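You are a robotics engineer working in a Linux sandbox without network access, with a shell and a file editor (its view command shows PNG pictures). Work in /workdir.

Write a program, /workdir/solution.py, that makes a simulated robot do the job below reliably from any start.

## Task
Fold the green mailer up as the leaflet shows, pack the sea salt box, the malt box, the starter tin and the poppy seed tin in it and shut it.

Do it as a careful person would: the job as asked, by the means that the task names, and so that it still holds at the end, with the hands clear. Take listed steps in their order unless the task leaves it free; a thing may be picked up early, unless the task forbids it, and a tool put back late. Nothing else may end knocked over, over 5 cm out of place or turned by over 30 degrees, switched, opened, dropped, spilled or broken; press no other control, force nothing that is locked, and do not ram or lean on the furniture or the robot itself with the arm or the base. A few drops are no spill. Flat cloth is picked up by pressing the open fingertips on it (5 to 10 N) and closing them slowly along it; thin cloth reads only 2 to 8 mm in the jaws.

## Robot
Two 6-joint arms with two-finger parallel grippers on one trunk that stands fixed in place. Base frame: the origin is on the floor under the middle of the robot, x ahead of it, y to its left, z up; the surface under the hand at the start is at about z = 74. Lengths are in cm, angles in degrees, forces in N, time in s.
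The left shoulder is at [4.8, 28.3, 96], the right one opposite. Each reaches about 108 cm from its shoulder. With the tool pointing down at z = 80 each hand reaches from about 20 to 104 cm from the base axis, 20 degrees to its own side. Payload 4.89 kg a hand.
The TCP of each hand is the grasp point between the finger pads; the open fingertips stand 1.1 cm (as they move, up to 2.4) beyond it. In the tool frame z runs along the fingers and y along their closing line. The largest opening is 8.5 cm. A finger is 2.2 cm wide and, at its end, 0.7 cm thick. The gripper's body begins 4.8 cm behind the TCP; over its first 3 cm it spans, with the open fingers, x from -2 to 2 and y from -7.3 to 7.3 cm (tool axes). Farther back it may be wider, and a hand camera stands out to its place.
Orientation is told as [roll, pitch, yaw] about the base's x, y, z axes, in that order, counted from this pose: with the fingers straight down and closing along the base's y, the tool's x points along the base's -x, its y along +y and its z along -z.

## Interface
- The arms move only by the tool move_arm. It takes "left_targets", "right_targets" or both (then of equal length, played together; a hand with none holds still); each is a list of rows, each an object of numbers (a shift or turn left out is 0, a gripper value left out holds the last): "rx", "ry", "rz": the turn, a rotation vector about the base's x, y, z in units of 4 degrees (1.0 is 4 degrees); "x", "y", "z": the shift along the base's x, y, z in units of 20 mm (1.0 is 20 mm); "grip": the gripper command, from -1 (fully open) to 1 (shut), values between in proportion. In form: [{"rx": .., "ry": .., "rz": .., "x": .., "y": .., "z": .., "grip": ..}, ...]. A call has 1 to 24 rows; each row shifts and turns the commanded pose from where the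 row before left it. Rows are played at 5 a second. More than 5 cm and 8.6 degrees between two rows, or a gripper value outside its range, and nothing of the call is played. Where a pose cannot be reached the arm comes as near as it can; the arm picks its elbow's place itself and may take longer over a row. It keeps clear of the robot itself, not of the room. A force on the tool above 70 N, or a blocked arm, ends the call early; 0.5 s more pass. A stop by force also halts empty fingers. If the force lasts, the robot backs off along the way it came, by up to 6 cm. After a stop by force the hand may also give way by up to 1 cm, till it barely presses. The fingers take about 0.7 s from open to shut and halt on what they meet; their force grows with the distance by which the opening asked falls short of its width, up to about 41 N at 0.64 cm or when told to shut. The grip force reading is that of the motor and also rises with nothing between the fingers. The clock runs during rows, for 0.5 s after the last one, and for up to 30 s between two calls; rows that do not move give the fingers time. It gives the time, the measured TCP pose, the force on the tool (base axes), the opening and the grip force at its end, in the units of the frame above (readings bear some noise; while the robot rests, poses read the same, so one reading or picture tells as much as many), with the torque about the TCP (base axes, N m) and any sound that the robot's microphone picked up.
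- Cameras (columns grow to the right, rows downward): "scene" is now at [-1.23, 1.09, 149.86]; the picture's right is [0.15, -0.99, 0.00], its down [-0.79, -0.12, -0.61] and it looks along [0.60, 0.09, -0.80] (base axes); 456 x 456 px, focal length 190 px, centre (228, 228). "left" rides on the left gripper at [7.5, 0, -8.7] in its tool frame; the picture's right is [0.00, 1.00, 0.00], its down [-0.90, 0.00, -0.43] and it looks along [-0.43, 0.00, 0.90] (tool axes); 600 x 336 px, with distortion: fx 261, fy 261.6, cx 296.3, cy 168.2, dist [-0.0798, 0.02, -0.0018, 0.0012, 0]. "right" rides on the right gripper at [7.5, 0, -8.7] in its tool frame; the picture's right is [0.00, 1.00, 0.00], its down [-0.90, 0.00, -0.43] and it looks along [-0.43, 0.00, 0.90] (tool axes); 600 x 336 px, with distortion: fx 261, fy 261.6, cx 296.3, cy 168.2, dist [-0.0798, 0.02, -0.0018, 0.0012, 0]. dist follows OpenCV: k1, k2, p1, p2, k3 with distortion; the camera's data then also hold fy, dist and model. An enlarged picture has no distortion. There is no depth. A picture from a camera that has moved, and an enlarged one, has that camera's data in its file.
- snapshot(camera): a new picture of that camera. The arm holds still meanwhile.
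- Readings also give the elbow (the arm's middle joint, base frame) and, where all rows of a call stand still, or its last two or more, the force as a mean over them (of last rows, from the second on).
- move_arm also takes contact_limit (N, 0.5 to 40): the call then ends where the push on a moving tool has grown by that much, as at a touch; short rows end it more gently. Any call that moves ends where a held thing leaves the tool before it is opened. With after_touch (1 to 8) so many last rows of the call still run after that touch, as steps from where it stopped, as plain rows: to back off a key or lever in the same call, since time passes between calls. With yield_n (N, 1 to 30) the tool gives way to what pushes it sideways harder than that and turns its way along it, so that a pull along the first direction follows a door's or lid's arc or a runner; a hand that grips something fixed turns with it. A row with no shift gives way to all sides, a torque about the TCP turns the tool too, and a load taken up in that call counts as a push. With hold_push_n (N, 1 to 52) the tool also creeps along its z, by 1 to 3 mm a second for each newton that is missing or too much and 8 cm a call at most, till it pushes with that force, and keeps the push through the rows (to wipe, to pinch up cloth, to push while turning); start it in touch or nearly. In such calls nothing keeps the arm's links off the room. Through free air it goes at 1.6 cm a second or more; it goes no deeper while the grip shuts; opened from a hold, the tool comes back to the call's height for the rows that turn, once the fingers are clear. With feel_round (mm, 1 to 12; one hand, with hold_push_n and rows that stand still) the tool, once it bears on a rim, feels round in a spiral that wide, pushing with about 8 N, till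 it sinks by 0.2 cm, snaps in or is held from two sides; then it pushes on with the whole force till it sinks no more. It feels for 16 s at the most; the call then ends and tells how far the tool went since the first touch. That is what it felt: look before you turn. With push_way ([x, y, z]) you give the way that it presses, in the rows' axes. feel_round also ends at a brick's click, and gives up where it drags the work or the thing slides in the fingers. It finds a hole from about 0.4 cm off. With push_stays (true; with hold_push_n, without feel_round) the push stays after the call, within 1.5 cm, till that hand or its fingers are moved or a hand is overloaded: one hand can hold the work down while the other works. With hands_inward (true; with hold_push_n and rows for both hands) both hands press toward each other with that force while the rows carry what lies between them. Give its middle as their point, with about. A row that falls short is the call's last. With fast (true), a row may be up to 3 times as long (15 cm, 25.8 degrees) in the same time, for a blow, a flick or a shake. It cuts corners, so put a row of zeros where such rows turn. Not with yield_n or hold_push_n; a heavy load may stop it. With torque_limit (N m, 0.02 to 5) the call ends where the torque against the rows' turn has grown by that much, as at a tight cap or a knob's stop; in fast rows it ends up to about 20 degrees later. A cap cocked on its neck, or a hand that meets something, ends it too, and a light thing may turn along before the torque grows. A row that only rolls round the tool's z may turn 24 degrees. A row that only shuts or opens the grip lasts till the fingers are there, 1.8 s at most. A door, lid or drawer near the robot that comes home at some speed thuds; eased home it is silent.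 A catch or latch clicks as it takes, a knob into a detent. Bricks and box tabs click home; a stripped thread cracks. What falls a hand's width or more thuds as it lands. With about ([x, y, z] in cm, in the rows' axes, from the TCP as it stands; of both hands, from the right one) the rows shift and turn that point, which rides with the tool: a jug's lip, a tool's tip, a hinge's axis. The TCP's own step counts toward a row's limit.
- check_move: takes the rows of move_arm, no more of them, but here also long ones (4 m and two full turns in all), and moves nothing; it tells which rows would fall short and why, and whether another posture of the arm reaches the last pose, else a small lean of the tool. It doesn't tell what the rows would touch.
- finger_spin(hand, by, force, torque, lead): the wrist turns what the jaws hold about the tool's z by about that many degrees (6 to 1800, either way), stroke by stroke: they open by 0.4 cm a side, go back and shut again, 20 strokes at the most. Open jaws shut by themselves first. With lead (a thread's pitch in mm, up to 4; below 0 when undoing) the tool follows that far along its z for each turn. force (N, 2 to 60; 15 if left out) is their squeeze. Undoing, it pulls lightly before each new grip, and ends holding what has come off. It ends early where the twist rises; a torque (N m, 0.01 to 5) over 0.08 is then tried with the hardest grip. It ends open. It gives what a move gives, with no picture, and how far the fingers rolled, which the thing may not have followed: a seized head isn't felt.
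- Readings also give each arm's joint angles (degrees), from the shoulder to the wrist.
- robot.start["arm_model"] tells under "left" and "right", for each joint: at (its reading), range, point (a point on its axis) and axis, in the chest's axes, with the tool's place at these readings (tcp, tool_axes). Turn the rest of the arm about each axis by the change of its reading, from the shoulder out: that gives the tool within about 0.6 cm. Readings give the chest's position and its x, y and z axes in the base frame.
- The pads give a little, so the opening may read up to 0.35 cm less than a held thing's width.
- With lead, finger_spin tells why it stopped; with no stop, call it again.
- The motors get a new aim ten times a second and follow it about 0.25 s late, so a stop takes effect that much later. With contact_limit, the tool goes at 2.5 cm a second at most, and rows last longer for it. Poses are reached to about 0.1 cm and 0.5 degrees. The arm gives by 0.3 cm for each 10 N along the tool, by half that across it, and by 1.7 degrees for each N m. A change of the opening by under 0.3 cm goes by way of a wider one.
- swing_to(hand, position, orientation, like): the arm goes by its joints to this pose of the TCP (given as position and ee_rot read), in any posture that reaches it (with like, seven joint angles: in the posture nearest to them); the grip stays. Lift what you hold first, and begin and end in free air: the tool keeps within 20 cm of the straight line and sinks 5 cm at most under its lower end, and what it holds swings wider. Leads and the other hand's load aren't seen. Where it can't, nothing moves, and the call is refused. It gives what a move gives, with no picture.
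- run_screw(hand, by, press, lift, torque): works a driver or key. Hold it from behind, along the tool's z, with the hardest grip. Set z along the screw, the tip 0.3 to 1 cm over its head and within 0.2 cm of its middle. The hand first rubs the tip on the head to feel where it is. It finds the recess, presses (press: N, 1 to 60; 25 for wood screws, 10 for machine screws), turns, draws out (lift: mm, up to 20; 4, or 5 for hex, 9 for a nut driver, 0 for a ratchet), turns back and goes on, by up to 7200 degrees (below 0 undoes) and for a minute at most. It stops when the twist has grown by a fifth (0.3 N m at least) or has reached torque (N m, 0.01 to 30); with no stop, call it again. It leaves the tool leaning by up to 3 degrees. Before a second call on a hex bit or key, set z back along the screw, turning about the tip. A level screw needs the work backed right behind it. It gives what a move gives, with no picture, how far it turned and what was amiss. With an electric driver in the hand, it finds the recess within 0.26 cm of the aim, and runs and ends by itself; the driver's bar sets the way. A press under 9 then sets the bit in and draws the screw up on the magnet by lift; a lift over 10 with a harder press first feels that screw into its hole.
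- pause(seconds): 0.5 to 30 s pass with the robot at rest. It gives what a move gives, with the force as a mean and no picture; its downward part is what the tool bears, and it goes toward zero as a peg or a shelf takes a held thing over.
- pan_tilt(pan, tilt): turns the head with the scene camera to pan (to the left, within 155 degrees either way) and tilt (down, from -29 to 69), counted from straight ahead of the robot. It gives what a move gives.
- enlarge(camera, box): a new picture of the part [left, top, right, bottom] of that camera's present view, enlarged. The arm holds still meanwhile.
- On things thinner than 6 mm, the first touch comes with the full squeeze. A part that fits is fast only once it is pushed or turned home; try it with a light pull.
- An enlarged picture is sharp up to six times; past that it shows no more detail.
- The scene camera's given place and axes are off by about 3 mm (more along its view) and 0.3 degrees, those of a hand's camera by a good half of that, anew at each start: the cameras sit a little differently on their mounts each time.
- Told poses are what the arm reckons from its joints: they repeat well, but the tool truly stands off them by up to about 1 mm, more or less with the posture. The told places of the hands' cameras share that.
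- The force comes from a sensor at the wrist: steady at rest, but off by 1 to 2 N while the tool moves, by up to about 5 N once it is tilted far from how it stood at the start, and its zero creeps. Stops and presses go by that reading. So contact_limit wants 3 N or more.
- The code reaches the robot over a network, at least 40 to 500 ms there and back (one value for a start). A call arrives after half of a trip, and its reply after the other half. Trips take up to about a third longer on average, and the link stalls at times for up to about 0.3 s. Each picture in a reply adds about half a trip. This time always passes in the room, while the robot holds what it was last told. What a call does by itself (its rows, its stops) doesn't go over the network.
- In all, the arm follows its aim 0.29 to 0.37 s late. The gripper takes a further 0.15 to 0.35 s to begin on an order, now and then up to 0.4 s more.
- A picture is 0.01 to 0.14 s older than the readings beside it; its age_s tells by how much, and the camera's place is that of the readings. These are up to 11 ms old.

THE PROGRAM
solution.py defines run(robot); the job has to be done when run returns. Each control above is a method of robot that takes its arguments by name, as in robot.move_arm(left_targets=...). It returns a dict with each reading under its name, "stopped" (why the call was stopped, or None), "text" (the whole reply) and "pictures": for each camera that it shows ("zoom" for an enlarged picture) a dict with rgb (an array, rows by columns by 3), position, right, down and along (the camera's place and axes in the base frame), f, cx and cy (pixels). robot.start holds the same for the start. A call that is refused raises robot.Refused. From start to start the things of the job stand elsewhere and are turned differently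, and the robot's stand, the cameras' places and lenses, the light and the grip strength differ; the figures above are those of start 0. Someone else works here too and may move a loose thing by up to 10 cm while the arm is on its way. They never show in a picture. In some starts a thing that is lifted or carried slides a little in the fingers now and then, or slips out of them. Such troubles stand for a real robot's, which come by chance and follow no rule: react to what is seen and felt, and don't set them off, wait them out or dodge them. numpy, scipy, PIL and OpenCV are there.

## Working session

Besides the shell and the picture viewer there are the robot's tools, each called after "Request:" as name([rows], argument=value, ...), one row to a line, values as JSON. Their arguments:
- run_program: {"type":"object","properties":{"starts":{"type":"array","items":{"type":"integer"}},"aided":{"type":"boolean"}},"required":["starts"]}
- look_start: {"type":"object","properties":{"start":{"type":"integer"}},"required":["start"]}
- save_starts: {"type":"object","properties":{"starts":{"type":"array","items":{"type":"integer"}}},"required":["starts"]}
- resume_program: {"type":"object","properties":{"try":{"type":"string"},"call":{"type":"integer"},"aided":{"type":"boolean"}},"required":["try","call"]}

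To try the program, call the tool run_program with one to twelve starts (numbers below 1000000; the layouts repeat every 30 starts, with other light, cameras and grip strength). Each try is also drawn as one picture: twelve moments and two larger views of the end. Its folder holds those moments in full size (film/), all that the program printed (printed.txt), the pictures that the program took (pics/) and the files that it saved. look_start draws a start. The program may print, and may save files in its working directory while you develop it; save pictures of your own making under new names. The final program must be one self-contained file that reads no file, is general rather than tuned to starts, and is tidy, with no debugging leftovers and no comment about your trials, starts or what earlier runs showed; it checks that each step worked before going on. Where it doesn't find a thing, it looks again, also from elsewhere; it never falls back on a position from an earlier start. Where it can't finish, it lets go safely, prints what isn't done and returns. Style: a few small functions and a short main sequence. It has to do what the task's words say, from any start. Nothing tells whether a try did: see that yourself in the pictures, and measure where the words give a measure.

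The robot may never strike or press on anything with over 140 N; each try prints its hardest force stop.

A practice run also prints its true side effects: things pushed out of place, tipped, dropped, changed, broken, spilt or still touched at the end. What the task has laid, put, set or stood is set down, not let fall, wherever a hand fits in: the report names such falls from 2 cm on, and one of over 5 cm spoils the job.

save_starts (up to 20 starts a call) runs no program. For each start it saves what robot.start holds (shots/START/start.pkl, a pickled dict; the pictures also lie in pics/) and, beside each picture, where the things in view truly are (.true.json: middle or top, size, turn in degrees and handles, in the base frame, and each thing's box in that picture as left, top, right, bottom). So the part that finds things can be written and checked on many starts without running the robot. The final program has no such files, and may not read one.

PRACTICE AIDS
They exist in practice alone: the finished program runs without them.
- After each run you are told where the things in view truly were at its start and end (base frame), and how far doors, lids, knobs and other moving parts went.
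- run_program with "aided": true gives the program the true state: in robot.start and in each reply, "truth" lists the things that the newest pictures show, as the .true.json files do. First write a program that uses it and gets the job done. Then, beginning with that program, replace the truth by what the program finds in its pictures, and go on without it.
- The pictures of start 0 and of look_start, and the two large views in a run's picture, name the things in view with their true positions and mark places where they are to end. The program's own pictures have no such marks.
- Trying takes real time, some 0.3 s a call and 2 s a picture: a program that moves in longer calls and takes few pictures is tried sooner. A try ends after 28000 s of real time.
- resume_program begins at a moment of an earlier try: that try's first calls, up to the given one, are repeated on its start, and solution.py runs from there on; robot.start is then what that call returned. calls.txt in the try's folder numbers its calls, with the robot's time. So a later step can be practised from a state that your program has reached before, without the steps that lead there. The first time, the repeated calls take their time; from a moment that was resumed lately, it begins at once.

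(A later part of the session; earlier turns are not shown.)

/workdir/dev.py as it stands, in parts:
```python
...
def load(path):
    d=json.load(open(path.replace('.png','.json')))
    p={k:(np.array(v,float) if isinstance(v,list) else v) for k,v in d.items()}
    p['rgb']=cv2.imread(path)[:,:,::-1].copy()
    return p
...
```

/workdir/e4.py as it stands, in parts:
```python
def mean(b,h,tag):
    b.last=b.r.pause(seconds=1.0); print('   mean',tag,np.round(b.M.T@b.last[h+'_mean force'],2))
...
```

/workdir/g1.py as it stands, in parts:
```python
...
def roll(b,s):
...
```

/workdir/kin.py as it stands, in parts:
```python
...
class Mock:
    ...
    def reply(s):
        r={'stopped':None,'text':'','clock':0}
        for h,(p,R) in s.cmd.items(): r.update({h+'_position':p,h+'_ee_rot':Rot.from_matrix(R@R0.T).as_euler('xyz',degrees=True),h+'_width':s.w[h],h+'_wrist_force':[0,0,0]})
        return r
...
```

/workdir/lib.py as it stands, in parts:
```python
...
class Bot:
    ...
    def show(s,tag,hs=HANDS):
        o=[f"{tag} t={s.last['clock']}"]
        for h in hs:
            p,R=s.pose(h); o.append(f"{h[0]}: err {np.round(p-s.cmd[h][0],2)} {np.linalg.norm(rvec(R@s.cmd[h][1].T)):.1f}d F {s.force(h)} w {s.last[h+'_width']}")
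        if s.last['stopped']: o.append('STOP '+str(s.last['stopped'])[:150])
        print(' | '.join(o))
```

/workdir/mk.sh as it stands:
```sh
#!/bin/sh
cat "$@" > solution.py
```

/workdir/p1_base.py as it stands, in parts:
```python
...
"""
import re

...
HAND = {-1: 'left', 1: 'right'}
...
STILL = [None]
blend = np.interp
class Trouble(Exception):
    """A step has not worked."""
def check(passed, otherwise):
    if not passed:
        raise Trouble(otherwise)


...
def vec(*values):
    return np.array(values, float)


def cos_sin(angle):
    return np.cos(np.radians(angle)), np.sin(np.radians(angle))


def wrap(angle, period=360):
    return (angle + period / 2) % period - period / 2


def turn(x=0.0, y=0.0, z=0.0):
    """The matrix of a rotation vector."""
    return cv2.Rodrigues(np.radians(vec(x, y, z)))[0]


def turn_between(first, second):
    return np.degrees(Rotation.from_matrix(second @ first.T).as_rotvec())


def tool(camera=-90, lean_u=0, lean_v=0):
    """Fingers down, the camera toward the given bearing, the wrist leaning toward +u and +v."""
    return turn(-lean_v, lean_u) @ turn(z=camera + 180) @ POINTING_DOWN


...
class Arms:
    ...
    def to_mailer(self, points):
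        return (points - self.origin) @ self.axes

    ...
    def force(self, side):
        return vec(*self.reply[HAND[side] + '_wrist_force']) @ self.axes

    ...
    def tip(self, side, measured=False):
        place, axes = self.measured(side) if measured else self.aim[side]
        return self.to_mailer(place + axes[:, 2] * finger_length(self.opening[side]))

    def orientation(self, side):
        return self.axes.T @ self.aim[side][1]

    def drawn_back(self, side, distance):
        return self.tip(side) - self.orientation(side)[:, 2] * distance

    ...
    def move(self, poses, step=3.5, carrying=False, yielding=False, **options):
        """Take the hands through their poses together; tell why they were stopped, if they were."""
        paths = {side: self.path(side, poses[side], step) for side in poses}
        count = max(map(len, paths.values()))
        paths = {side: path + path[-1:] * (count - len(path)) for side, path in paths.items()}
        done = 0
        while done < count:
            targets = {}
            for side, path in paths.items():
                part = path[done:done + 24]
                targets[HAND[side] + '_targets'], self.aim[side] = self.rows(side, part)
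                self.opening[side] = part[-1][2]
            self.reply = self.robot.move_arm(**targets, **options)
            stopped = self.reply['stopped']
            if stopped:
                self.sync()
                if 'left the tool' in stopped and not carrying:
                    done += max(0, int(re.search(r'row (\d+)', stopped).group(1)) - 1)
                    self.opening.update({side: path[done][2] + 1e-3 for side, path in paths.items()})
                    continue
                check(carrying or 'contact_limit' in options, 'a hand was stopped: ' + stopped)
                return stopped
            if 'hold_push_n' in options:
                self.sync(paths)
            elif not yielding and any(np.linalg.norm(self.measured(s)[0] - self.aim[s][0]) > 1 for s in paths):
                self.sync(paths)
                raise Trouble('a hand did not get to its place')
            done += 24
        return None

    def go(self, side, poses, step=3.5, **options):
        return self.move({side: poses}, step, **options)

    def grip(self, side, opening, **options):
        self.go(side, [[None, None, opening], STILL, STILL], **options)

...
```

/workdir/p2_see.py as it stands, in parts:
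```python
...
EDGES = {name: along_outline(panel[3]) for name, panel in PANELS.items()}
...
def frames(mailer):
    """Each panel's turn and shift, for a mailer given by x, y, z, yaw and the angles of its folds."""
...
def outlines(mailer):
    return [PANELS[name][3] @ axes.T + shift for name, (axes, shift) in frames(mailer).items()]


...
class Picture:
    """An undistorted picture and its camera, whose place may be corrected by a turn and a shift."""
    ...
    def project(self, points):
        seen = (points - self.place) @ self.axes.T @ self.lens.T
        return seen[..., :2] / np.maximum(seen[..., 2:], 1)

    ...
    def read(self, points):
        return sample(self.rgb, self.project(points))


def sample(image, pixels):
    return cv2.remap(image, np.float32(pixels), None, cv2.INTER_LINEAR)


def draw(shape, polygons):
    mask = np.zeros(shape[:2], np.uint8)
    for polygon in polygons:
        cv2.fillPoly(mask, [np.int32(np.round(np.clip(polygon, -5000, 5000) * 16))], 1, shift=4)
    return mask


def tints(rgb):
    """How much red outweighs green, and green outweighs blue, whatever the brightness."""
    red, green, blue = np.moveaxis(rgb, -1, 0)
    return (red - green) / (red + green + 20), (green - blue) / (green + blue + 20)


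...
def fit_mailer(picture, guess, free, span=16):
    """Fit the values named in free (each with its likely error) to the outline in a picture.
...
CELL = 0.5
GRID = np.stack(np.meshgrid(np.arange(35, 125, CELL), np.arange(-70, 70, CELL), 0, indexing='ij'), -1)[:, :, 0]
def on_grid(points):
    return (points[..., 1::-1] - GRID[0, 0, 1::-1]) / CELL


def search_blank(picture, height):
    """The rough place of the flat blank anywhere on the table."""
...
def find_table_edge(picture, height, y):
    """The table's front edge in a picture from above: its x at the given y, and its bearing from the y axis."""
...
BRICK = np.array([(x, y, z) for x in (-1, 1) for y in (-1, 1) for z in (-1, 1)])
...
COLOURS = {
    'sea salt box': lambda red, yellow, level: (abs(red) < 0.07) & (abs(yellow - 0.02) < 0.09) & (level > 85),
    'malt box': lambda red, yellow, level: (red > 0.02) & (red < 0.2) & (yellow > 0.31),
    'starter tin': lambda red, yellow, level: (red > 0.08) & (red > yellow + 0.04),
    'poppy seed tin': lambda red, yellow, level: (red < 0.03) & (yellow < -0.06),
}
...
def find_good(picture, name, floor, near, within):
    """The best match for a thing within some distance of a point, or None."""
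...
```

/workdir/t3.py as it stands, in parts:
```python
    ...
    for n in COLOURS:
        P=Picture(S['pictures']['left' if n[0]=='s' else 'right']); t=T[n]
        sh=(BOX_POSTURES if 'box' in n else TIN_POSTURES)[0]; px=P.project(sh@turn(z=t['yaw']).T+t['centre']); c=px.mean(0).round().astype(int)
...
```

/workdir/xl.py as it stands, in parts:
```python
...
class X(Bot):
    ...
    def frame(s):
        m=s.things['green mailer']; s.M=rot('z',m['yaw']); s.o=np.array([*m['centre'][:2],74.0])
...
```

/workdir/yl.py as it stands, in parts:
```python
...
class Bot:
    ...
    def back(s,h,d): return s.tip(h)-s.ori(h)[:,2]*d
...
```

```bash
cd /workdir && cat > p3_place.py <<'E'

# ---------------------------------------------------------------- the table and what is on it

TABLE = 74.0
POSE = {'x': 2, 'y': 2, 'yaw': 6}


class Job(Arms):
    """The robot with what it knows of the mailer, the goods and the table."""

    def __init__(self, robot):
        super().__init__(robot)
        self.head = Picture(robot.snapshot(camera='scene')['pictures']['scene'])
        self.correction = np.eye(3), np.zeros(3)
        self.mailer = self.edge = self.bare = self.tall = None
        self.goods = {}

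    def look(self, point, radius):
        """An enlarged picture from the head, round a point in the robot's frame."""
        half = self.head.lens[0, 0] * radius / ((point - self.head.place) @ self.head.axes[2])
        middle = np.clip(self.head.project(point), half, vec(*self.head.rgb.shape[1::-1]) - half)
        box = [int(value) for value in (*middle - half, *middle + half)]
        return Picture(self.robot.enlarge(camera='scene', box=box)['pictures']['zoom'], self.correction)

    def look_from(self, side):
        self.go(side, [STILL, STILL], yielding=True)
        return Picture(self.robot.snapshot(camera=HAND[side])['pictures'][HAND[side]])

    def reaches(self, side, pose):
        rows, _ = self.rows(side, [pose])
        return 'short' not in self.robot.check_move(**{HAND[side] + '_targets': rows})['text']

    def take_frame(self, mailer):
        self.origin, self.axes = vec(mailer['x'], mailer['y'], TABLE), turn(z=mailer['yaw'])

    def park(self):
        """Take both hands up and out of the head's view."""
        self.move({side: [np.maximum(self.tip(side), (-99, -99, 14)),
                          [self.to_mailer(vec(54, -46 * side, TABLE + 20)), tool(), 0]] for side in HAND}, 4.5)


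def views_from_above(job):
    """Pictures of the table from the hands' cameras, for what the head does not show."""
    for side in HAND:
        for x, y in ((68, 32), (88, 30), (78, 22)):
            job.go(side, [[job.to_mailer(vec(x, -y * side, TABLE + 26)), tool(), 0]], 4.5)
            yield job.look_from(side)
        job.park()


def locate_blank(job):
    """Find the flat blank anywhere on the table."""
    job.park()
    for picture in chain([job.look(vec(80, 0, TABLE), 42)], views_from_above(job)):
        guess = search_blank(picture, TABLE)
        if guess:
            job.mailer, found = fit_mailer(picture, guess, POSE)
            if sum(found.values()) > 150:
                return
    raise Trouble('the flat mailer was not found')


def calibrate(job):
    """Find the table's edge, and correct the head's camera by two opposite views from a hand."""
    for _ in range(3):
        locate_blank(job)
        before, middle = job.mailer, job.to_mailer(np.minimum(pivot(job.mailer), (78, 99, 99)))
        fits, edges = [], []
        for bearing in (0, 180):
            job.go(1, [[middle + (0, 0, 24), tool()], [middle + (8 * cos_sin(bearing)[0], 0, 24), tool(bearing)]], 4.5)
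            picture = job.look_from(1)
            fits.append(fit_mailer(picture, before, POSE, span=24)[0])
            edges.append(find_table_edge(picture, TABLE, 0))
        locate_blank(job)
        if all(edges) and apart(before, job.mailer) < 0.4 and apart(*fits) < 1.5:
            x, y, yaw = (np.mean([fit[key] for fit in fits]) for key in POSE)
            spin = turn(z=yaw - before['yaw'])
            job.correction = spin, vec(x, y, 0) - spin @ (before['x'], before['y'], 0)
            job.edge = np.mean(edges, axis=0)
            return
    raise Trouble("the table's edge was not found")


def apart(first, second):
    """Roughly how far the mailer has moved between two poses."""
    shift = np.hypot(first['x'] - second['x'], first['y'] - second['y'])
    return shift + 0.15 * abs(wrap(first['yaw'] - second['yaw']))


def edge_x(job, y):
    return job.edge[0] - y * np.tan(np.radians(job.edge[1]))


def survey(job, names):
    """Find the named goods on the table, and return the pictures of it."""
    pictures = [job.look(vec(82, y, TABLE), 33) for y in (27, -27)]
    missing = set(names)
    for group in chain([pictures], ([picture] for picture in views_from_above(job))):
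        for name in sorted(missing):
            seen = [find_good(picture, name, TABLE, vec(82, job.mailer['y'], TABLE), 58) for picture in group]
            seen = [good for good in seen if good and -2 < good.centre[0] - job.edge[0] < 48]
            if seen:
                job.goods[name] = min(seen, key=lambda good: good.misfit)
                missing.remove(name)
        if not missing:
            return pictures
    raise Trouble('not found: ' + ', '.join(sorted(missing)))


def map_table(job, pictures):
    """Mark where the wood is bare but for the job's things, and where other things may stand up."""
    job.bare, job.tall = np.zeros((2, *GRID.shape[:2]), bool)
    for picture in pictures:
        red, yellow = tints(cv2.GaussianBlur(picture.rgb, (0, 0), 1))
        own = outlines(job.mailer) + [good.corners for good in job.goods.values()]
        own = draw(red.shape, [cv2.convexHull(np.float32(picture.project(corners)))[:, 0] for corners in own])
        bare = (abs(red - 0.115) < 0.075) & (abs(yellow - 0.21) < 0.1) | (cv2.dilate(own, np.ones((13, 13))) > 0)
        other = cv2.morphologyEx(np.uint8(~bare), cv2.MORPH_OPEN, np.ones((7, 7)))
        coloured = cv2.morphologyEx(other & (np.hypot(red, yellow) > 0.12), cv2.MORPH_OPEN, np.ones((7, 7)))
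        job.bare |= sample(1 - other, picture.project(GRID + (0, 0, TABLE))) > 0
        for height in (3, 4.5, 6):
            job.tall |= sample(coloured, picture.project(GRID + (0, 0, TABLE + height))) > 0
    behind_edge = GRID[..., 0] - edge_x(job, GRID[..., 1])
    job.bare &= behind_edge > 0
    job.tall &= behind_edge > 5


def distance_to(mask):
    return cv2.distanceTransform(np.uint8(mask == 0), cv2.DIST_L2, 5) * CELL


# ---------------------------------------------------------------- handling the goods

GRIP_HEIGHT = 0.55


def obstacles(job, but):
    """Points on everything that a hand should keep clear of, in the mailer's frame."""
    points = [GRID[job.tall] + (0, 0, TABLE + height) for height in (2, 4, 6.5)]
    points += [EDGES[name][0] @ axes.T + shift for name, (axes, shift) in frames(job.mailer).items()]
    points += [(good.corners + np.roll(good.corners, shift, 0)) / 2
               for name, good in job.goods.items() if name != but for shift in (0, 2, 4)]
    points = job.to_mailer(np.concatenate(points))
    return points[points[:, 2] > 0.6]


def clearance(points, pose):
    """About how near the gripper comes to any of the points."""
    point, axes, opening = pose
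    x, y, depth = ((points - point) @ axes * (1, 1, -1)).T
    half, links = opening / 2, 6.1 + opening / 8.5
    wide = blend(depth, (0, 0.6, 3.8, 4.2, 8, 10.5, 12, 21),
                 (half + 0.7, half + 1.25, half + 1.25, half + 2.6, links, links, 3.7, 5))
    ahead = blend(depth, (3.8, 6, 9, 10, 14, 17), (1.1, 1.9, 1.9, 9.3, 9.3, 5))
    behind = blend(depth, (3.8, 6, 9, 10), (1.1, 1.9, 1.9, 5))
    return np.max([abs(y) - wide, x - ahead, -x - behind, -depth], axis=0).min(initial=9)


def leaning(bearing, lean):
    """Pads upright, the camera toward the bearing and the wrist leaning that way too."""
    return turn(z=bearing + 90) @ tool(-90, 0, -lean)


def grip_point(job, good):
    return job.to_mailer(good.centre) + (0, 0, good.size[2] / 2 - 1.9 + GRIP_HEIGHT)


def choose_grasp(job, side, good):
    """The bearing, lean and width of the best grasp; one across the narrow side suits the tray."""
    points, point, options = obstacles(job, good.name), grip_point(job, good), []
    along = good.yaw - np.degrees(np.arctan2(job.axes[1, 0], job.axes[0, 0]))
    is_round = good.size[0] == good.size[1]
    for offset in range(0, 360, 15 if is_round else 90):
        bearing, width = wrap(along + offset + 90) - 90, good.size[1 if offset % 180 == 0 else 0]
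        for lean in (8, 18):
            room = min(clearance(points, [point, leaning(bearing, lean), width + 2.2]), 1.5)
            cost = 0.9 * (width > good.size[1]) - room + abs(bearing + 90) / 400 + lean / 100
            if abs(bearing + 90) < 105 and room > -0.3:
                options.append((cost, bearing, lean, width))
    for _, bearing, lean, width in sorted(options):
        if job.reaches(side, [point + (0, 0.5, 0), leaning(bearing, lean), width + 2.2]):
            return bearing, lean, width
    raise Trouble(f'the {good.name} lies where it cannot be gripped')


def travel(job, side, pose, **options):
    """Go to a pose over the table, round the outside of the mailer if that stands up."""
    start, end = job.tip(side), pose[0]
    height = max(end[2], min(start[2], 9), 4.5)
    start[2] = max(start[2], height)
    ways = [start, vec(*end[:2], height)]
    if job.mailer.get('back') and np.linalg.norm((end - start)[:2]) > 6:
        ways[1:1] = [vec(side * max(side * u, 24), v, height) for u, v, _ in ways]
    spin = turn_between(job.orientation(side), pose[1])
    if len(ways) == 2:
        ways.insert(1, (ways[0] + ways[1]) / 2)
    if abs(spin[2]) > 90:
        ways[1] = [ways[1], tool()]
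    return job.go(side, ways[:-2] + [[ways[-2] if not isinstance(ways[-2], list) else ways[-2][0], *pose[1:]], ways[-1], pose], **options)


def pick_up(job, side, name):
    """Grip a thing after a close look at it. Returns the grasp, or None if it is lost or missed."""
    height = 9
    for _ in range(6):
        good = job.goods[name]
        bearing, lean, width = grasp = choose_grasp(job, side, good)
        axes = leaning(bearing, lean)
        travel(job, side, [grip_point(job, good) - height * axes[:, 2], axes, width + 2.2])
        seen = find_good(job.look_from(side), name, good.centre[2] - good.size[2] / 2, good.centre, 14)
        if seen is None and height == 9:
            return None
        job.goods[name] = seen or good
        steady = seen and np.linalg.norm(seen.centre - good.centre) < 0.7
        if steady and height < 9:
            break
        height = 3.8 if seen else 9
    else:
        return None
    point = grip_point(job, seen)
    job.go(side, [point - 2.5 * axes[:, 2], point], 0.6, contact_limit=6)
    if job.tip(side)[2] < point[2] + 0.4:
        job.grip(side, 0)
        if abs(job.width(side) - width + 0.15) < 0.5:
            return grasp
        job.grip(side, width + 2.2)
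    job.go(side, [job.drawn_back(side, 9)])
    return None


def put_down(job, side, point, width):
    """Lower what the hand holds till it stands, let go and draw back. False if it was lost."""
    stopped = job.width(side) < width - 1 or job.go(side, [point - (0, 0, 0.7)], 0.3, carrying=True, contact_limit=4)
    held = job.width(side) > width - 1
    job.grip(side, width + 0.6, yielding=True)
    job.go(side, [job.drawn_back(side, 9)])
    return held and bool(stopped)


def free_spot(job, side, name, needed):
    """The nearest place to set a thing down, away from the area that is needed."""
    others = [cv2.convexHull(np.float32(on_grid(good.corners)))[:, 0] for key, good in job.goods.items() if key != name]
    room = np.min([distance_to(needed) - 5, distance_to(~job.bare) - 5, distance_to(job.tall) - 8.5,
                   distance_to(draw(GRID.shape, others)) - 6, 90 - GRID[..., 0],
                   side * job.to_mailer(GRID)[..., 0] - 15], axis=0)
    way = np.linalg.norm((GRID - job.goods[name].centre)[..., :2], axis=-1)
    best = (np.minimum(room, 0.5) - way / 40).argmax()
    check(room.flat[best] > -2.5, f'there is no room to set the {name} aside')
    return job.to_mailer(GRID.reshape(-1, 3)[best] + (0, 0, TABLE))


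def set_aside(job, side, name, grasp, needed):
    """Put the held thing down on free table, a box with its long side toward the robot."""
    _, lean, width = grasp
    good, spot = job.goods[name], free_spot(job, side, name, needed) + (0, 0, GRIP_HEIGHT)
    bearing = -90 + 70 * side if width > good.size[1] else -90
    if not travel(job, side, [spot + (0, 0, 2), leaning(bearing, lean), 0], carrying=True):
        put_down(job, side, spot, width)


# ---------------------------------------------------------------- sliding the blank into place

OVERHANG = 7.0   # from the middle of the base to the table's edge, when the folding begins
DRAW_IN = 5.0    # how far the mailer is moved on to the table once its front wall stands
CAGES = [((-14, -5.55, -1), (14, 5.55, 1)), ((-14, 5.55, 1), (14, -5.55, -1)),
         ((-14, -5.55, -1), (8.2, 21.5, 1)), ((-8.2, 21.5, 1), (14, -5.55, -1))]


def pivot(mailer):
    """The middle of the smallest circle round the flat blank."""
    return vec(mailer['x'], mailer['y'], TABLE) + turn(z=mailer['yaw']) @ (0, 4.6, 0)


def blank_about(point, yaw):
    x, y, _ = point - turn(z=yaw) @ (0, 4.6, 0)
    return {'x': x, 'y': y, 'z': TABLE, 'yaw': yaw}


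def cage_point(blank, corner, across=1.1, along=1.1, gap=0.25):
    """Where a fingertip stands in one of the blank's inner corners, in the robot's frame."""
    u, v, outward = corner
    point = u + np.sign(u) * (across + gap), v + outward * (along + gap), 0
    return vec(blank['x'], blank['y'], TABLE) + turn(z=blank['yaw']) @ point


def plan_stroke(job, blank, goal):
    """Two opposite corners to hold the blank by, and its poses as far as they can take it."""
    wanted, options = wrap(goal['yaw'] - blank['yaw']), []
    for corners in CAGES + [cage[::-1] for cage in CAGES]:
        left, right = (cage_point(blank, corner) for corner in corners)
        slant = np.degrees(np.arctan2(right[0] - left[0], left[1] - right[1]))
        spin = np.clip(wanted, min(0, -48 - slant), max(0, 48 - slant))
        poses, count = [], int(max(abs(spin) / 6, np.linalg.norm(pivot(goal) - pivot(blank)) / 2)) + 1
        for part in np.linspace(0, 1, count + 1)[1:]:
            pose = blank_about(pivot(blank) + part * (pivot(goal) - pivot(blank)), blank['yaw'] + part * spin)
            inside = min(cage_point(pose, corner)[0] for corner in corners) - edge_x(job, pose['y'])
            poses.append({**pose, 'x': pose['x'] + max(0, -0.3 - inside)})
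        strain = max(0, max(left[0], right[0]) - 91) + max(0, edge_x(job, 0) - min(left[0], right[0]))
        if abs(slant) < 60:
            options.append((abs(wanted - spin) + 15 * strain + abs(slant + spin / 2) / 10, corners, poses))
    return min(options, key=lambda option: option[0])[1:]


def in_place(blank, goal):
    u, v, _ = vec(blank['x'] - goal['x'], blank['y'] - goal['y'], 0) @ turn(z=goal['yaw'])
    return abs(u) < 2 and abs(v) < 0.7 and abs(wrap(blank['yaw'] - goal['yaw'])) < 3.5


def area_needed(job, goal, slide=True):
    """The part of the table that the blank sweeps on its way to the goal and that the folding takes."""
    polygons = [np.c_[BRICK[[0, 2, 6, 4], :2] * half + (0, v), np.zeros(4)] @ turn(z=goal['yaw']).T
                + (goal['x'], goal['y'], 0)
                for half, v in (((19, 20), 8), ((23, 8.5), DRAW_IN / 2), ((26, 2), DRAW_IN))]
    blank = job.mailer
    for _ in range(5):
        if slide and not in_place(blank, goal):
            poses = plan_stroke(job, blank, goal)[1]
            polygons += [corners for pose in [blank] + poses for corners in outlines(pose)]
            blank = poses[-1]
    return draw(GRID.shape, map(on_grid, polygons))


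def in_the_way(job, needed):
    room = distance_to(needed)
    return [name for name, good in job.goods.items() if sample(room, on_grid(good.corners)[None]).min() < 1.2]


def choose_goal(job):
    """The place at the table's edge with the most room for the hands and the fewest goods in the way."""
    options, tall, bare = [], distance_to(job.tall), distance_to(~job.bare & (GRID[..., 0] > edge_x(job, GRID[..., 1]) + 3))
    for y in range(-12, 13, 2):
        goal = {'x': edge_x(job, y) + OVERHANG, 'y': y, 'z': TABLE, 'yaw': job.edge[1] - 90}
        ends = on_grid(vec(goal['x'] + DRAW_IN, y, 0) + np.outer((-1, 1), (0, 30, 0)))[None]
        cramped = max(0, 10 - sample(tall, ends).min()) + max(0, 1 - sample(bare, ends).min())
        options.append((cramped + len(in_the_way(job, area_needed(job, goal))) + abs(y) / 8, y, goal))
    return min(options)[2]


def cage_poses(job, blank, corners, quarter, gap):
    """Both hands' poses in two corners of the blank, the cameras turned by so many quarters from its +u."""
    axes = job.axes.T @ turn(z=blank['yaw']) @ tool(90 * quarter)
    sizes = (0.7, 1.1) if quarter % 2 else (1.1, 0.7)
    return {side: [job.to_mailer(cage_point(blank, corner, *sizes, gap)), axes, 0] for side, corner in zip(HAND, corners)}


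def slide_blank(job, corners, poses):
    """Stand a fingertip on the table in each of two corners, and slide the blank between them."""
    start = job.mailer
    quarter = round((180 - poses[len(poses) // 2]['yaw']) / 90)
    wide = cage_poses(job, start, corners, quarter, 1.2)
    job.move({side: [[point + (0, 0, 12), axes, 0], point + (0, 0, 2.5)] for side, (point, axes, _) in wide.items()}, 4)
    now, found = fit_mailer(job.look(pivot(start), 28), start, POSE, span=8)
    if sum(found.values()) < 100 or apart(now, start) > 0.6:
        return
    lift = {}
    for side, (point, _, _) in wide.items():
        job.go(side, [point + (0, 0, 0.8)], 0.5, contact_limit=5)
        touched = job.go(side, [point - (0, 0, 0.35)], 0.12, contact_limit=4)
        lift[side] = vec(0, 0, job.tip(side)[2] + 0.08 if touched else 0.1)
        if lift[side][2] > 0.33:
            return
        job.go(side, [point + lift[side]])
    cages = [cage_poses(job, pose, corners, quarter, 0.25) for pose in [start] + poses]
    cages += [cages[-1], cage_poses(job, poses[-1], corners, quarter, 0.9)]
    job.move({side: [[cage[side][0] + lift[side], cage[side][1]] for cage in cages] for side in HAND}, 1, contact_limit=10)


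def place_blank(job):
    """Clear the goods from its way and bring the blank square to the table's edge, front wall overhanging."""
    calibrate(job)
    goal = None
    for _ in range(16):
        locate_blank(job)
        map_table(job, survey(job, COLOURS))
        goal = goal or choose_goal(job)
        job.take_frame(goal)
        needed = area_needed(job, goal)
        for name in in_the_way(job, needed)[:1]:
            side = 1 if job.to_mailer(job.goods[name].centre)[0] > 0 else -1
            grasp = pick_up(job, side, name)
            if grasp:
                set_aside(job, side, name, grasp, needed)
            break
        else:
            if in_place(job.mailer, goal):
                return job.take_frame(job.mailer)
            slide_blank(job, *plan_stroke(job, job.mailer, goal))
    raise Trouble("the flat mailer could not be brought to the table's edge")

E
sed -i 's/^import re$/import re\nfrom itertools import chain/' p1_base.py
cat > pdev.py <<'E'

# ================================================================ development only
import functools, pickle
def _f(a, n=1): return '[' + ' '.join(f'{x:.{n}f}' for x in np.ravel(a)) + ']'
TRUTH = {}
_ab = lambda n: 'LID' if n == 'lid' else ''.join(w[0] for w in n.split()).upper()
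class Spy:
    def __init__(s, r): s.r = r; s.start = r.start; s.Refused = r.Refused; s.n = 0; s.clock = 0
    def __getattr__(s, k):
        def call(**kw):
            out = getattr(s.r, k)(**kw); s.n += 1; s.clock = out.get('clock', s.clock)
            for t in out.get('truth') or []: TRUTH[t['name'].replace('green mailer ', '')] = t
            if k == 'check_move' and 'cm' not in TRUTH: TRUTH['cm'] = {}; print('CHECK', {a: b for a, b in out.items() if a != 'pictures'})
            st = out.get('stopped')
            if st and 'as much as was asked' not in st: print('   stop:', st[:150])
            return out
        return call
def say(job, tag, *more):
    print(f'{job.robot.clock:.0f}s #{job.robot.n}', tag, *more)
def hands(job):
    return ' '.join(f"{HAND[s][0]}{_f(job.tip(s, True))} F{_f(job.force(s), 0)} w{job.width(s):.1f}" for s in HAND)
def truth(job):
    m = TRUTH.get('green mailer')
    if not m or not job.mailer: return ''
    e = (vec(job.mailer['x'], job.mailer['y'], 0) - m['centre']) @ job.axes
    return f"err {_f(e[:2], 2)} {wrap(job.mailer['yaw'] - m['yaw']):.1f} | " + ' '.join(f"{_ab(n)}={t['now']:.0f}" for n, t in sorted(TRUTH.items()) if 'now' in t and abs(t['now']) > 1.5 and 'stamp' not in n)
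def pose_of(m): return _f([m['x'], m['y'], m['yaw']])
def after(name, text):
    f = globals().get(name)
    if f is None: return
    def g(job, *a, **k):
        r = f(job, *a, **k); t = text(job, r, *a)
        if t is not None: say(job, name, t)
        return r
    globals()[name] = g
def good_err(job, n):
    g = job.goods[n]; t = TRUTH.get(n)
    return f"{n[:4]}{_f(g.centre[:2], 0)}m{g.misfit:.2f}" + (f" e{_f((g.centre - t['centre'])[:2])}" if t else '') + ('!' if g.size[2] > 2 else '')
after('calibrate', lambda j, r: f"edge {_f(j.edge, 2)} corr {_f(j.correction[0] @ (75, 0, 0) + j.correction[1] - (75, 0, 0), 2)}")
after('choose_goal', lambda j, r: pose_of(r) + ' from ' + pose_of(j.mailer) + ' ' + truth(j) + ' '.join(good_err(j, n) for n in j.goods))
after('slide_blank', lambda j, r, c, p: f"{c} from {pose_of(j.mailer)} to {pose_of(p[-1])} {hands(j)} {j.reply['stopped'] and 'STOPPED'}")
after('pick_up', lambda j, r, s, n: f"{r and _f(r)} w{j.width(s):.2f} {good_err(j, n)}")
after('put_down', lambda j, r, s, p, w: f"{r} {_f(p)}")
after('place_blank', lambda j, r: pose_of(j.mailer) + ' ' + truth(j))
E
cat > main.py <<'E'
def run(robot):
    job = Job(Spy(robot))
    try:
        place_blank(job)
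    except Trouble as t:
        say(job, 'TROUBLE', t, hands(job))
    pickle.dump({k: v for k, v in vars(job).items() if k not in ('robot', 'head', 'goods', 'reply')}, open('job.pkl', 'wb'))
E
./mk.sh p1_base.py p2_see.py p3_place.py pdev.py main.py; python3 -c "import solution"
```

```text
(no output)
```

```bash
cd /workdir && python3 - <<'E'
s=open('p3_place.py').read()
a=s.index("def travel("); b=s.index("def pick_up")
s=s[:a]+'''def travel(job, side, pose, **options):
    """Go to a pose over the table, round the outside of the mailer if that stands up."""
    start, end = job.tip(side), pose[0]
    ways = []
    if np.linalg.norm((end - start)[:2]) > 6 or np.linalg.norm(turn_between(job.orientation(side), pose[1])) > 45:
        height = max(end[2], min(start[2], 9), 4.5)
        first, last = vec(*start[:2], max(start[2], height)), vec(*end[:2], height)
        out, back = (vec(side * max(side * u, 24 if job.mailer.get('back') else 0), v, z) for u, v, z in (first, last))
        ways = [first, out, [(out + back) / 2, leaning(-90, 8)], [back, *pose[1:]], last]
    return job.go(side, ways + [pose], **options)


'''+s[b:]
open('p3_place.py','w').write(s)
E
./mk.sh p1_base.py p2_see.py p3_place.py pdev.py main.py; python3 -c "import solution"
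```

```text
(no output)
```

Request:
run_program(starts=[4], aided=true)

```text
start 4: the program ran to its end; ended at 15 s after 8 calls; force stops 0; side effects: none; picture: runs/050_start4/film.png
truly, at the start (base frame, cm): green mailer middle [75.7, 7.0, 74.1], turned -95.0 degrees; sea salt box middle [95.3, 34.7, 74.9], turned -99.0 degrees; green mailer inside top [76.1, 7.0, 74.3], turned -95.0 degrees; malt box middle [67.9, -25.3, 74.9], turned -175.0 degrees; starter tin middle [71.2, 38.0, 74.9], turned 126.0 degrees; poppy seed tin middle [83.9, -13.9, 74.9], turned -163.0 degrees; blue handle middle [70.9, 56.0, 77.0], turned 0.0 degrees; green mailer left front ear middle [68.5, 19.1, 74.1], turned to -0.0 degrees (shut 90.0, open 0.0); green mailer left inner wall middle [77.4, 26.1, 74.1], turned to 0.0 degrees (shut 90.0, open 0.0); green mailer left wall top middle [77.1, 22.8, 74.1], turned to 0.0 degrees (shut 90.0, open 0.0); red handle middle [80.9, 55.0, 77.0], turned 0.0 degrees; green mailer left outer wall middle [76.8, 19.4, 74.1], turned to -0.0 degrees (shut 90.0, open 0.0); yellow handle middle [69.9, 64.5, 77.0], turned 0.0 degrees; green mailer right front ear middle [66.4, -3.5, 74.1], turned to -0.0 degrees (shut 90.0, open 0.0); green mailer right inner wall middle [74.0, -12.0, 74.1], turned to 0.0 degrees (shut 90.0, open 0.0); green mailer right wall top middle [74.3, -8.7, 74.1], turned to 0.0 degrees (shut 90.0, open 0.0)
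truly, at the end (base frame, cm): green mailer middle [75.7, 7.0, 74.1], turned -95.0 degrees; sea salt box middle [95.3, 34.7, 74.9], turned -99.0 degrees; green mailer inside top [76.1, 7.0, 74.3], turned -95.0 degrees; malt box middle [67.9, -25.3, 74.9], turned -175.0 degrees; starter tin middle [71.2, 38.0, 74.9], turned 126.0 degrees; poppy seed tin middle [83.9, -13.9, 74.9], turned -163.0 degrees; green mailer back wall middle [84.2, 6.3, 74.1], turned to -0.0 degrees (shut 90.0, open 0.0); blue handle middle [70.9, 56.0, 77.0], turned 0.0 degrees; green mailer front wall middle [67.3, 7.8, 74.1], turned to 0.0 degrees (shut 90.0, open 0.0); green mailer left outer wall middle [76.8, 19.4, 74.1], turned to -0.0 degrees (shut 90.0, open 0.0); green mailer left back ear middle [85.0, 17.6, 74.1], turned to 0.0 degrees (shut 90.0, open 0.0); green mailer right outer wall middle [74.6, -5.3, 74.1], turned to -0.0 degrees (shut 90.0, open 0.0); green mailer right back ear middle [83.0, -5.0, 74.1], turned to 0.0 degrees (shut 90.0, open 0.0); green mailer left front ear middle [68.5, 19.1, 74.1], turned to -0.0 degrees (shut 90.0, open 0.0); green mailer left wall top middle [77.1, 22.8, 74.1], turned to 0.0 degrees (shut 90.0, open 0.0); green mailer lid middle [92.4, 5.5, 74.1], turned to -0.0 degrees (shut 90.0, open 0.0)
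truly, parts that move: green mailer left front ear turns from 90 (shut) to 0 (open) degrees: -0 at the start, -0 to -0 on the way, -0 at the end; green mailer left inner wall turns from 90 (shut) to 0 (open) degrees: 0 at the start, 0 to 0 on the way, 0 at the end; green mailer left wall top turns from 90 (shut) to 0 (open) degrees: 0 at the start, 0 to 0 on the way, 0 at the end; green mailer left outer wall turns from 90 (shut) to 0 (open) degrees: -0 at the start, -0 to -0 on the way, -0 at the end; green mailer right front ear turns from 90 (shut) to 0 (open) degrees: -0 at the start, -0 to -0 on the way, -0 at the end; green mailer right inner wall turns from 90 (shut) to 0 (open) degrees: 0 at the start, 0 to 0 on the way, 0 at the end; green mailer right wall top turns from 90 (shut) to 0 (open) degrees: 0 at the start, 0 to 0 on the way, 0 at the end; green mailer right outer wall turns from 90 (shut) to 0 (open) degrees: -0 at the start, -0 to -0 on the way, -0 at the end
15s #8 TROUBLE a hand did not get to its place l[-46.1 -16.0 20.0] F[-1 0 -0] w0.0 r[-8.3 7.9 24.0] F[0 -0 0] w0.0
```

```bash
cd /workdir; cut -c1-400 runs/050_start4/calls.txt; ls runs/050_start4 runs/050_start4/pics; python3 - <<'E'
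import pickle
S=pickle.load(open('shots/4/start.pkl','rb'))
for h in('left','right'): print(h,S['arm_model'][h]['at'],S['arm_model'][h]['range'])
E
```

```text
1 0.1 s snapshot
2 2.5 s move_arm
3 2.6 s enlarge
4 8.8 s move_arm
5 9.7 s move_arm
6 10.9 s move_arm
7 11.0 s snapshot
8 15.3 s move_arm
runs/050_start4:
calls.txt
film
film.png
job.pkl
pics
printed.txt
solution.py

runs/050_start4/pics:
000_left.json
000_left.png
000_right.json
000_right.png
000_scene.json
000_scene.png
001_scene.json
001_scene.png
003_zoom.json
003_zoom.png
008_right.json
008_right.png
left [-10.08, 4.51, 0.0, 103.66, 108.17, 90.01, -10.07] [[-170.0, 170.0], [-95.0, 112.0], [0.0, 0.0], [2.0, 164.0], [-66.0, 273.0], [-170.0, 170.0], [-175.0, 175.0]]
right [9.78, 0.95, 0.0, 100.07, 101.09, 89.98, 9.75] [[-170.0, 170.0], [-95.0, 112.0], [0.0, 0.0], [2.0, 164.0], [-66.0, 273.0], [-170.0, 170.0], [-175.0, 175.0]]
```

View /workdir/runs/050_start4/film.png

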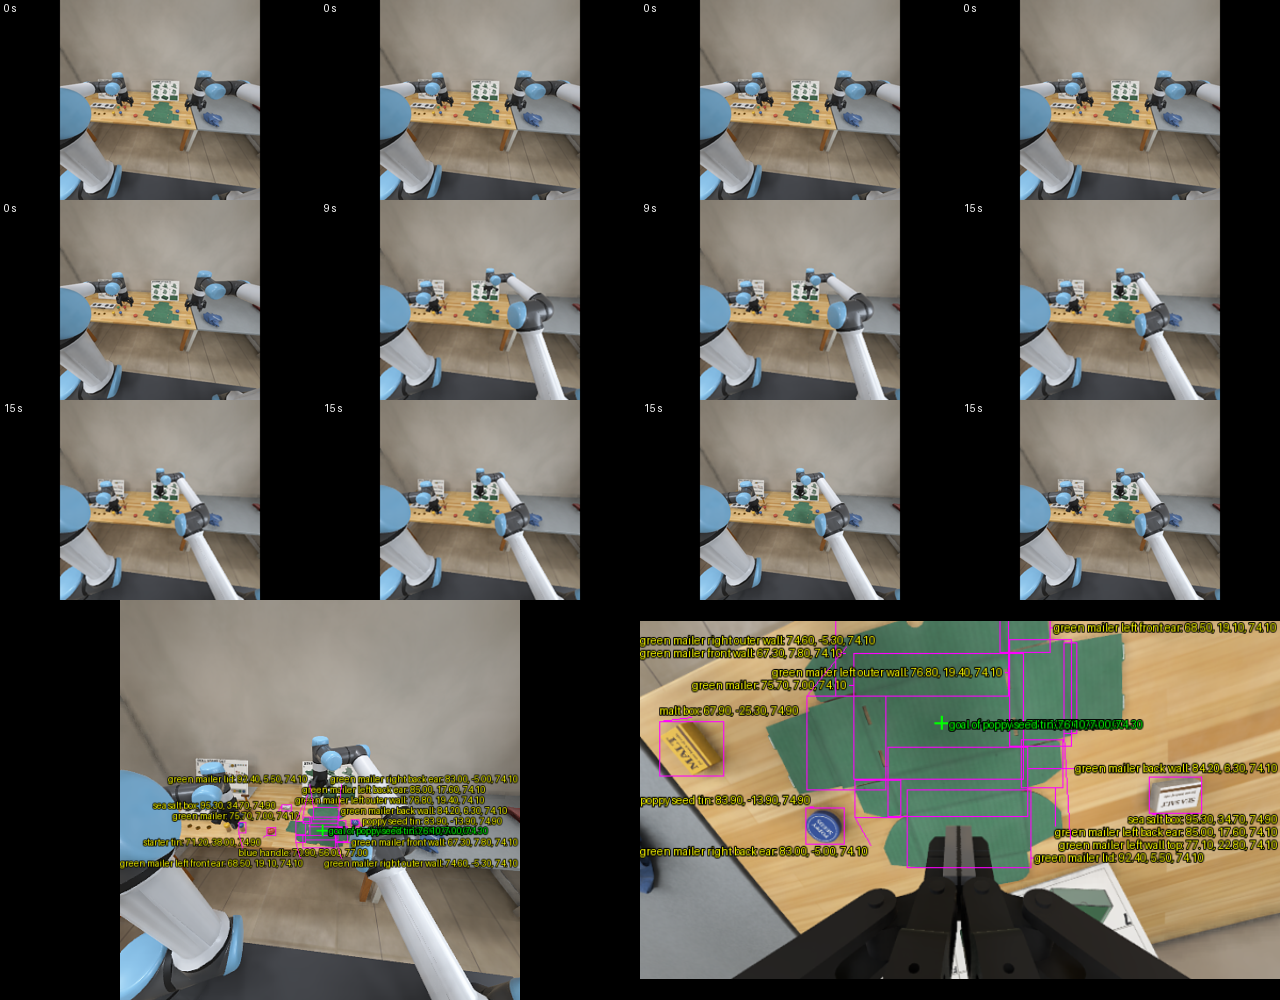

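```bash
cd /workdir && cat > main.py <<'E'
def run(robot):
    job = Job(robot); seen=set()
    job.park()
    for z in (0.2,12,24):
        for x in (60,66,72,78,84,90):
            o=''
            for y in range(-8,25,4):
                rows,_=job.rows(1,[[job.to_mailer(vec(x,y,74+z)),tool(),0]])
                r=robot.check_move(right_targets=rows); t=r['text']
                k=re.sub(r'[-\d.]+','#',t)
                if k not in seen: seen.add(k); print('TEXT',x,y,z,t[:500],{a:b for a,b in r.items() if a not in('text','pictures')} if len(seen)<3 else '')
                o+=str(sorted(seen,key=len).index(k)) 
            print(z,x,o)
E
./mk.sh p1_base.py p2_see.py p3_place.py main.py
```

```text
(no output)
```

Request:
run_program(starts=[4])

```text
start 4: the program ran to its end; ended at 19 s after 164 calls; force stops 0; side effects: none; picture: runs/051_start4/film.png
truly, at the start (base frame, cm): green mailer middle [75.7, 7.0, 74.1], turned -95.0 degrees; sea salt box middle [95.3, 34.7, 74.9], turned -99.0 degrees; green mailer inside top [76.1, 7.0, 74.3], turned -95.0 degrees; malt box middle [67.9, -25.3, 74.9], turned -175.0 degrees; starter tin middle [71.2, 38.0, 74.9], turned 126.0 degrees; poppy seed tin middle [83.9, -13.9, 74.9], turned -163.0 degrees; blue handle middle [70.9, 56.0, 77.0], turned 0.0 degrees; green mailer left front ear middle [68.5, 19.1, 74.1], turned to -0.0 degrees (shut 90.0, open 0.0); green mailer left inner wall middle [77.4, 26.1, 74.1], turned to 0.0 degrees (shut 90.0, open 0.0); green mailer left wall top middle [77.1, 22.8, 74.1], turned to 0.0 degrees (shut 90.0, open 0.0); red handle middle [80.9, 55.0, 77.0], turned 0.0 degrees; green mailer left outer wall middle [76.8, 19.4, 74.1], turned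 to -0.0 degrees (shut 90.0, open 0.0); yellow handle middle [69.9, 64.5, 77.0], turned 0.0 degrees; green mailer right front ear middle [66.4, -3.5, 74.1], turned to -0.0 degrees (shut 90.0, open 0.0); green mailer right inner wall middle [74.0, -12.0, 74.1], turned to 0.0 degrees (shut 90.0, open 0.0); green mailer right wall top middle [74.3, -8.7, 74.1], turned to 0.0 degrees (shut 90.0, open 0.0)
truly, at the end (base frame, cm): green mailer middle [75.7, 7.0, 74.1], turned -95.0 degrees; sea salt box middle [95.3, 34.7, 74.9], turned -99.0 degrees; green mailer inside top [76.1, 7.0, 74.3], turned -95.0 degrees; malt box middle [67.9, -25.3, 74.9], turned -175.0 degrees; starter tin middle [71.2, 38.0, 74.9], turned 126.0 degrees; poppy seed tin middle [83.9, -13.9, 74.9], turned -163.0 degrees; blue handle middle [70.9, 56.0, 77.0], turned 0.0 degrees; blue t-shirt middle [74.7, -53.5, 76.2], its own corners (two of the hem, then the upper outer ends) [[79.8, -51.2, 74.3], [74.3, -54.1, 74.2], [71.5, -47.3, 74.1], [79.1, -65.0, 74.1]], the middle of its top edge [70.2, -57.0, 74.2], 22% lying open; yellow handle middle [69.9, 64.5, 77.0], turned 0.0 degrees; red handle middle [80.9, 55.0, 77.0], turned 0.0 degrees; green handle middle [79.9, 63.5, 77.0], turned 0.0 degrees; green mailer left front ear middle [68.5, 19.1, 74.1], turned to -0.0 degrees (shut 90.0, open 0.0); green mailer left inner wall middle [77.4, 26.1, 74.1], turned to 0.0 degrees (shut 90.0, open 0.0); green mailer left wall top middle [77.1, 22.8, 74.1], turned to 0.0 degrees (shut 90.0, open 0.0); green mailer left outer wall middle [76.8, 19.4, 74.1], turned to -0.0 degrees (shut 90.0, open 0.0); carrying post middle [91.4, 61.0, 80.8], turned -90.0 degrees
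truly, parts that move: green mailer left front ear turns from 90 (shut) to 0 (open) degrees: -0 at the start, -0 to -0 on the way, -0 at the end; green mailer left inner wall turns from 90 (shut) to 0 (open) degrees: 0 at the start, 0 to 0 on the way, 0 at the end; green mailer left wall top turns from 90 (shut) to 0 (open) degrees: 0 at the start, 0 to 0 on the way, 0 at the end; green mailer left outer wall turns from 90 (shut) to 0 (open) degrees: -0 at the start, -0 to -0 on the way, -0 at the end; green mailer right front ear turns from 90 (shut) to 0 (open) degrees: -0 at the start, -0 to -0 on the way, -0 at the end; green mailer right inner wall turns from 90 (shut) to 0 (open) degrees: 0 at the start, 0 to 0 on the way, 0 at the end; green mailer right wall top turns from 90 (shut) to 0 (open) degrees: 0 at the start, 0 to 0 on the way, 0 at the end
TEXT 60 -8 0.2 every row is in reach {'stopped': None, 'every row is in reach': ''}
0.2 60 000000000
0.2 66 000000000
TEXT 72 24 0.2 right hand would fall short: row 1 (row 1: joint 3 at its end (1 is at the shoulder); short by 0.9 cm and 0.0 degrees; no clear posture reaches the last pose from here; it does with the tool turned by [30.0, 0.0, 0.0] degrees about the base axes) {'stopped': None, 'right hand would fall short': 'row 1 (row 1: joint 3 at its end (1 is at the shoulder); short by 0.9 cm and 0.0 degrees; no clear posture reaches the last pose from here; it does with the tool turned by [30.0, 0.0, 0.0] degrees about the base axes)'}
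0.2 72 000000001
0.2 78 000000011
TEXT 84 20 0.2 right hand would fall short: row 1 (row 1: joint 3 at its end (1 is at the shoulder); short by 8.4 cm and 0.0 degrees; no clear posture reaches the last pose from here) 
0.2 84 000001111
0.2 90 002211111
12 60 000000000
12 66 000000000
12 72 000000002
12 78 000000221
12 84 000022211
12 90 022211111
24 60 000000000
24 66 000000002
24 72 000000022
24 78 000002221
24 84 002222111
24 90 222111111
```

```bash
cd /workdir && python3 - <<'E'
s=open('p3_place.py').read()
s=s.replace("return 'short' not in self.robot.check_move(**{HAND[side] + '_targets': rows})['text']","return 'would fall short' not in self.robot.check_move(**{HAND[side] + '_targets': rows})['text']")
s=s.replace("""        before, middle = job.mailer, job.to_mailer(np.minimum(pivot(job.mailer), (78, 99, 99)))
        fits, edges = [], []
        for bearing in (0, 180):
            job.go(1, [[middle + (0, 0, 24), tool()], [middle + (8 * cos_sin(bearing)[0], 0, 24), tool(bearing)]], 4.5)
            picture = job.look_from(1)
""","""        before, fits, edges = job.mailer, [], []
        side = 1 if pivot(before)[1] < 0 else -1
        above = job.to_mailer(vec(min(pivot(before)[0], 76), pivot(before)[1], TABLE + 22))
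        for way in (side, -side):
            job.go(side, [[above, tool()], [above + (7 * way, 0, 0), tool(90 - 90 * way)]], 4.5)
            picture = job.look_from(side)
""")
open('p3_place.py','w').write(s)
s=open('pdev.py').read()
s=s.replace("""            if k == 'check_move' and 'cm' not in TRUTH: TRUTH['cm'] = {}; print('CHECK', {a: b for a, b in out.items() if a != 'pictures'})
""","""            if k == 'move_arm' and ('short' in out['text'] or 'reach' in out['text']): print('   text:', [l[:260] for l in out['text'].split('\\n') if 'short' in l or 'reach' in l])
""")
open('pdev.py','w').write(s)
E
cat > main.py <<'E'
def run(robot):
    job = Job(Spy(robot))
    try:
        place_blank(job)
    except Trouble as t:
        say(job, 'TROUBLE', t, hands(job))
    pickle.dump({k: v for k, v in vars(job).items() if k not in ('robot', 'head', 'goods', 'reply')}, open('job.pkl', 'wb'))
E
./mk.sh p1_base.py p2_see.py p3_place.py pdev.py main.py; python3 -c "import solution"
```

```text
(no output)
```

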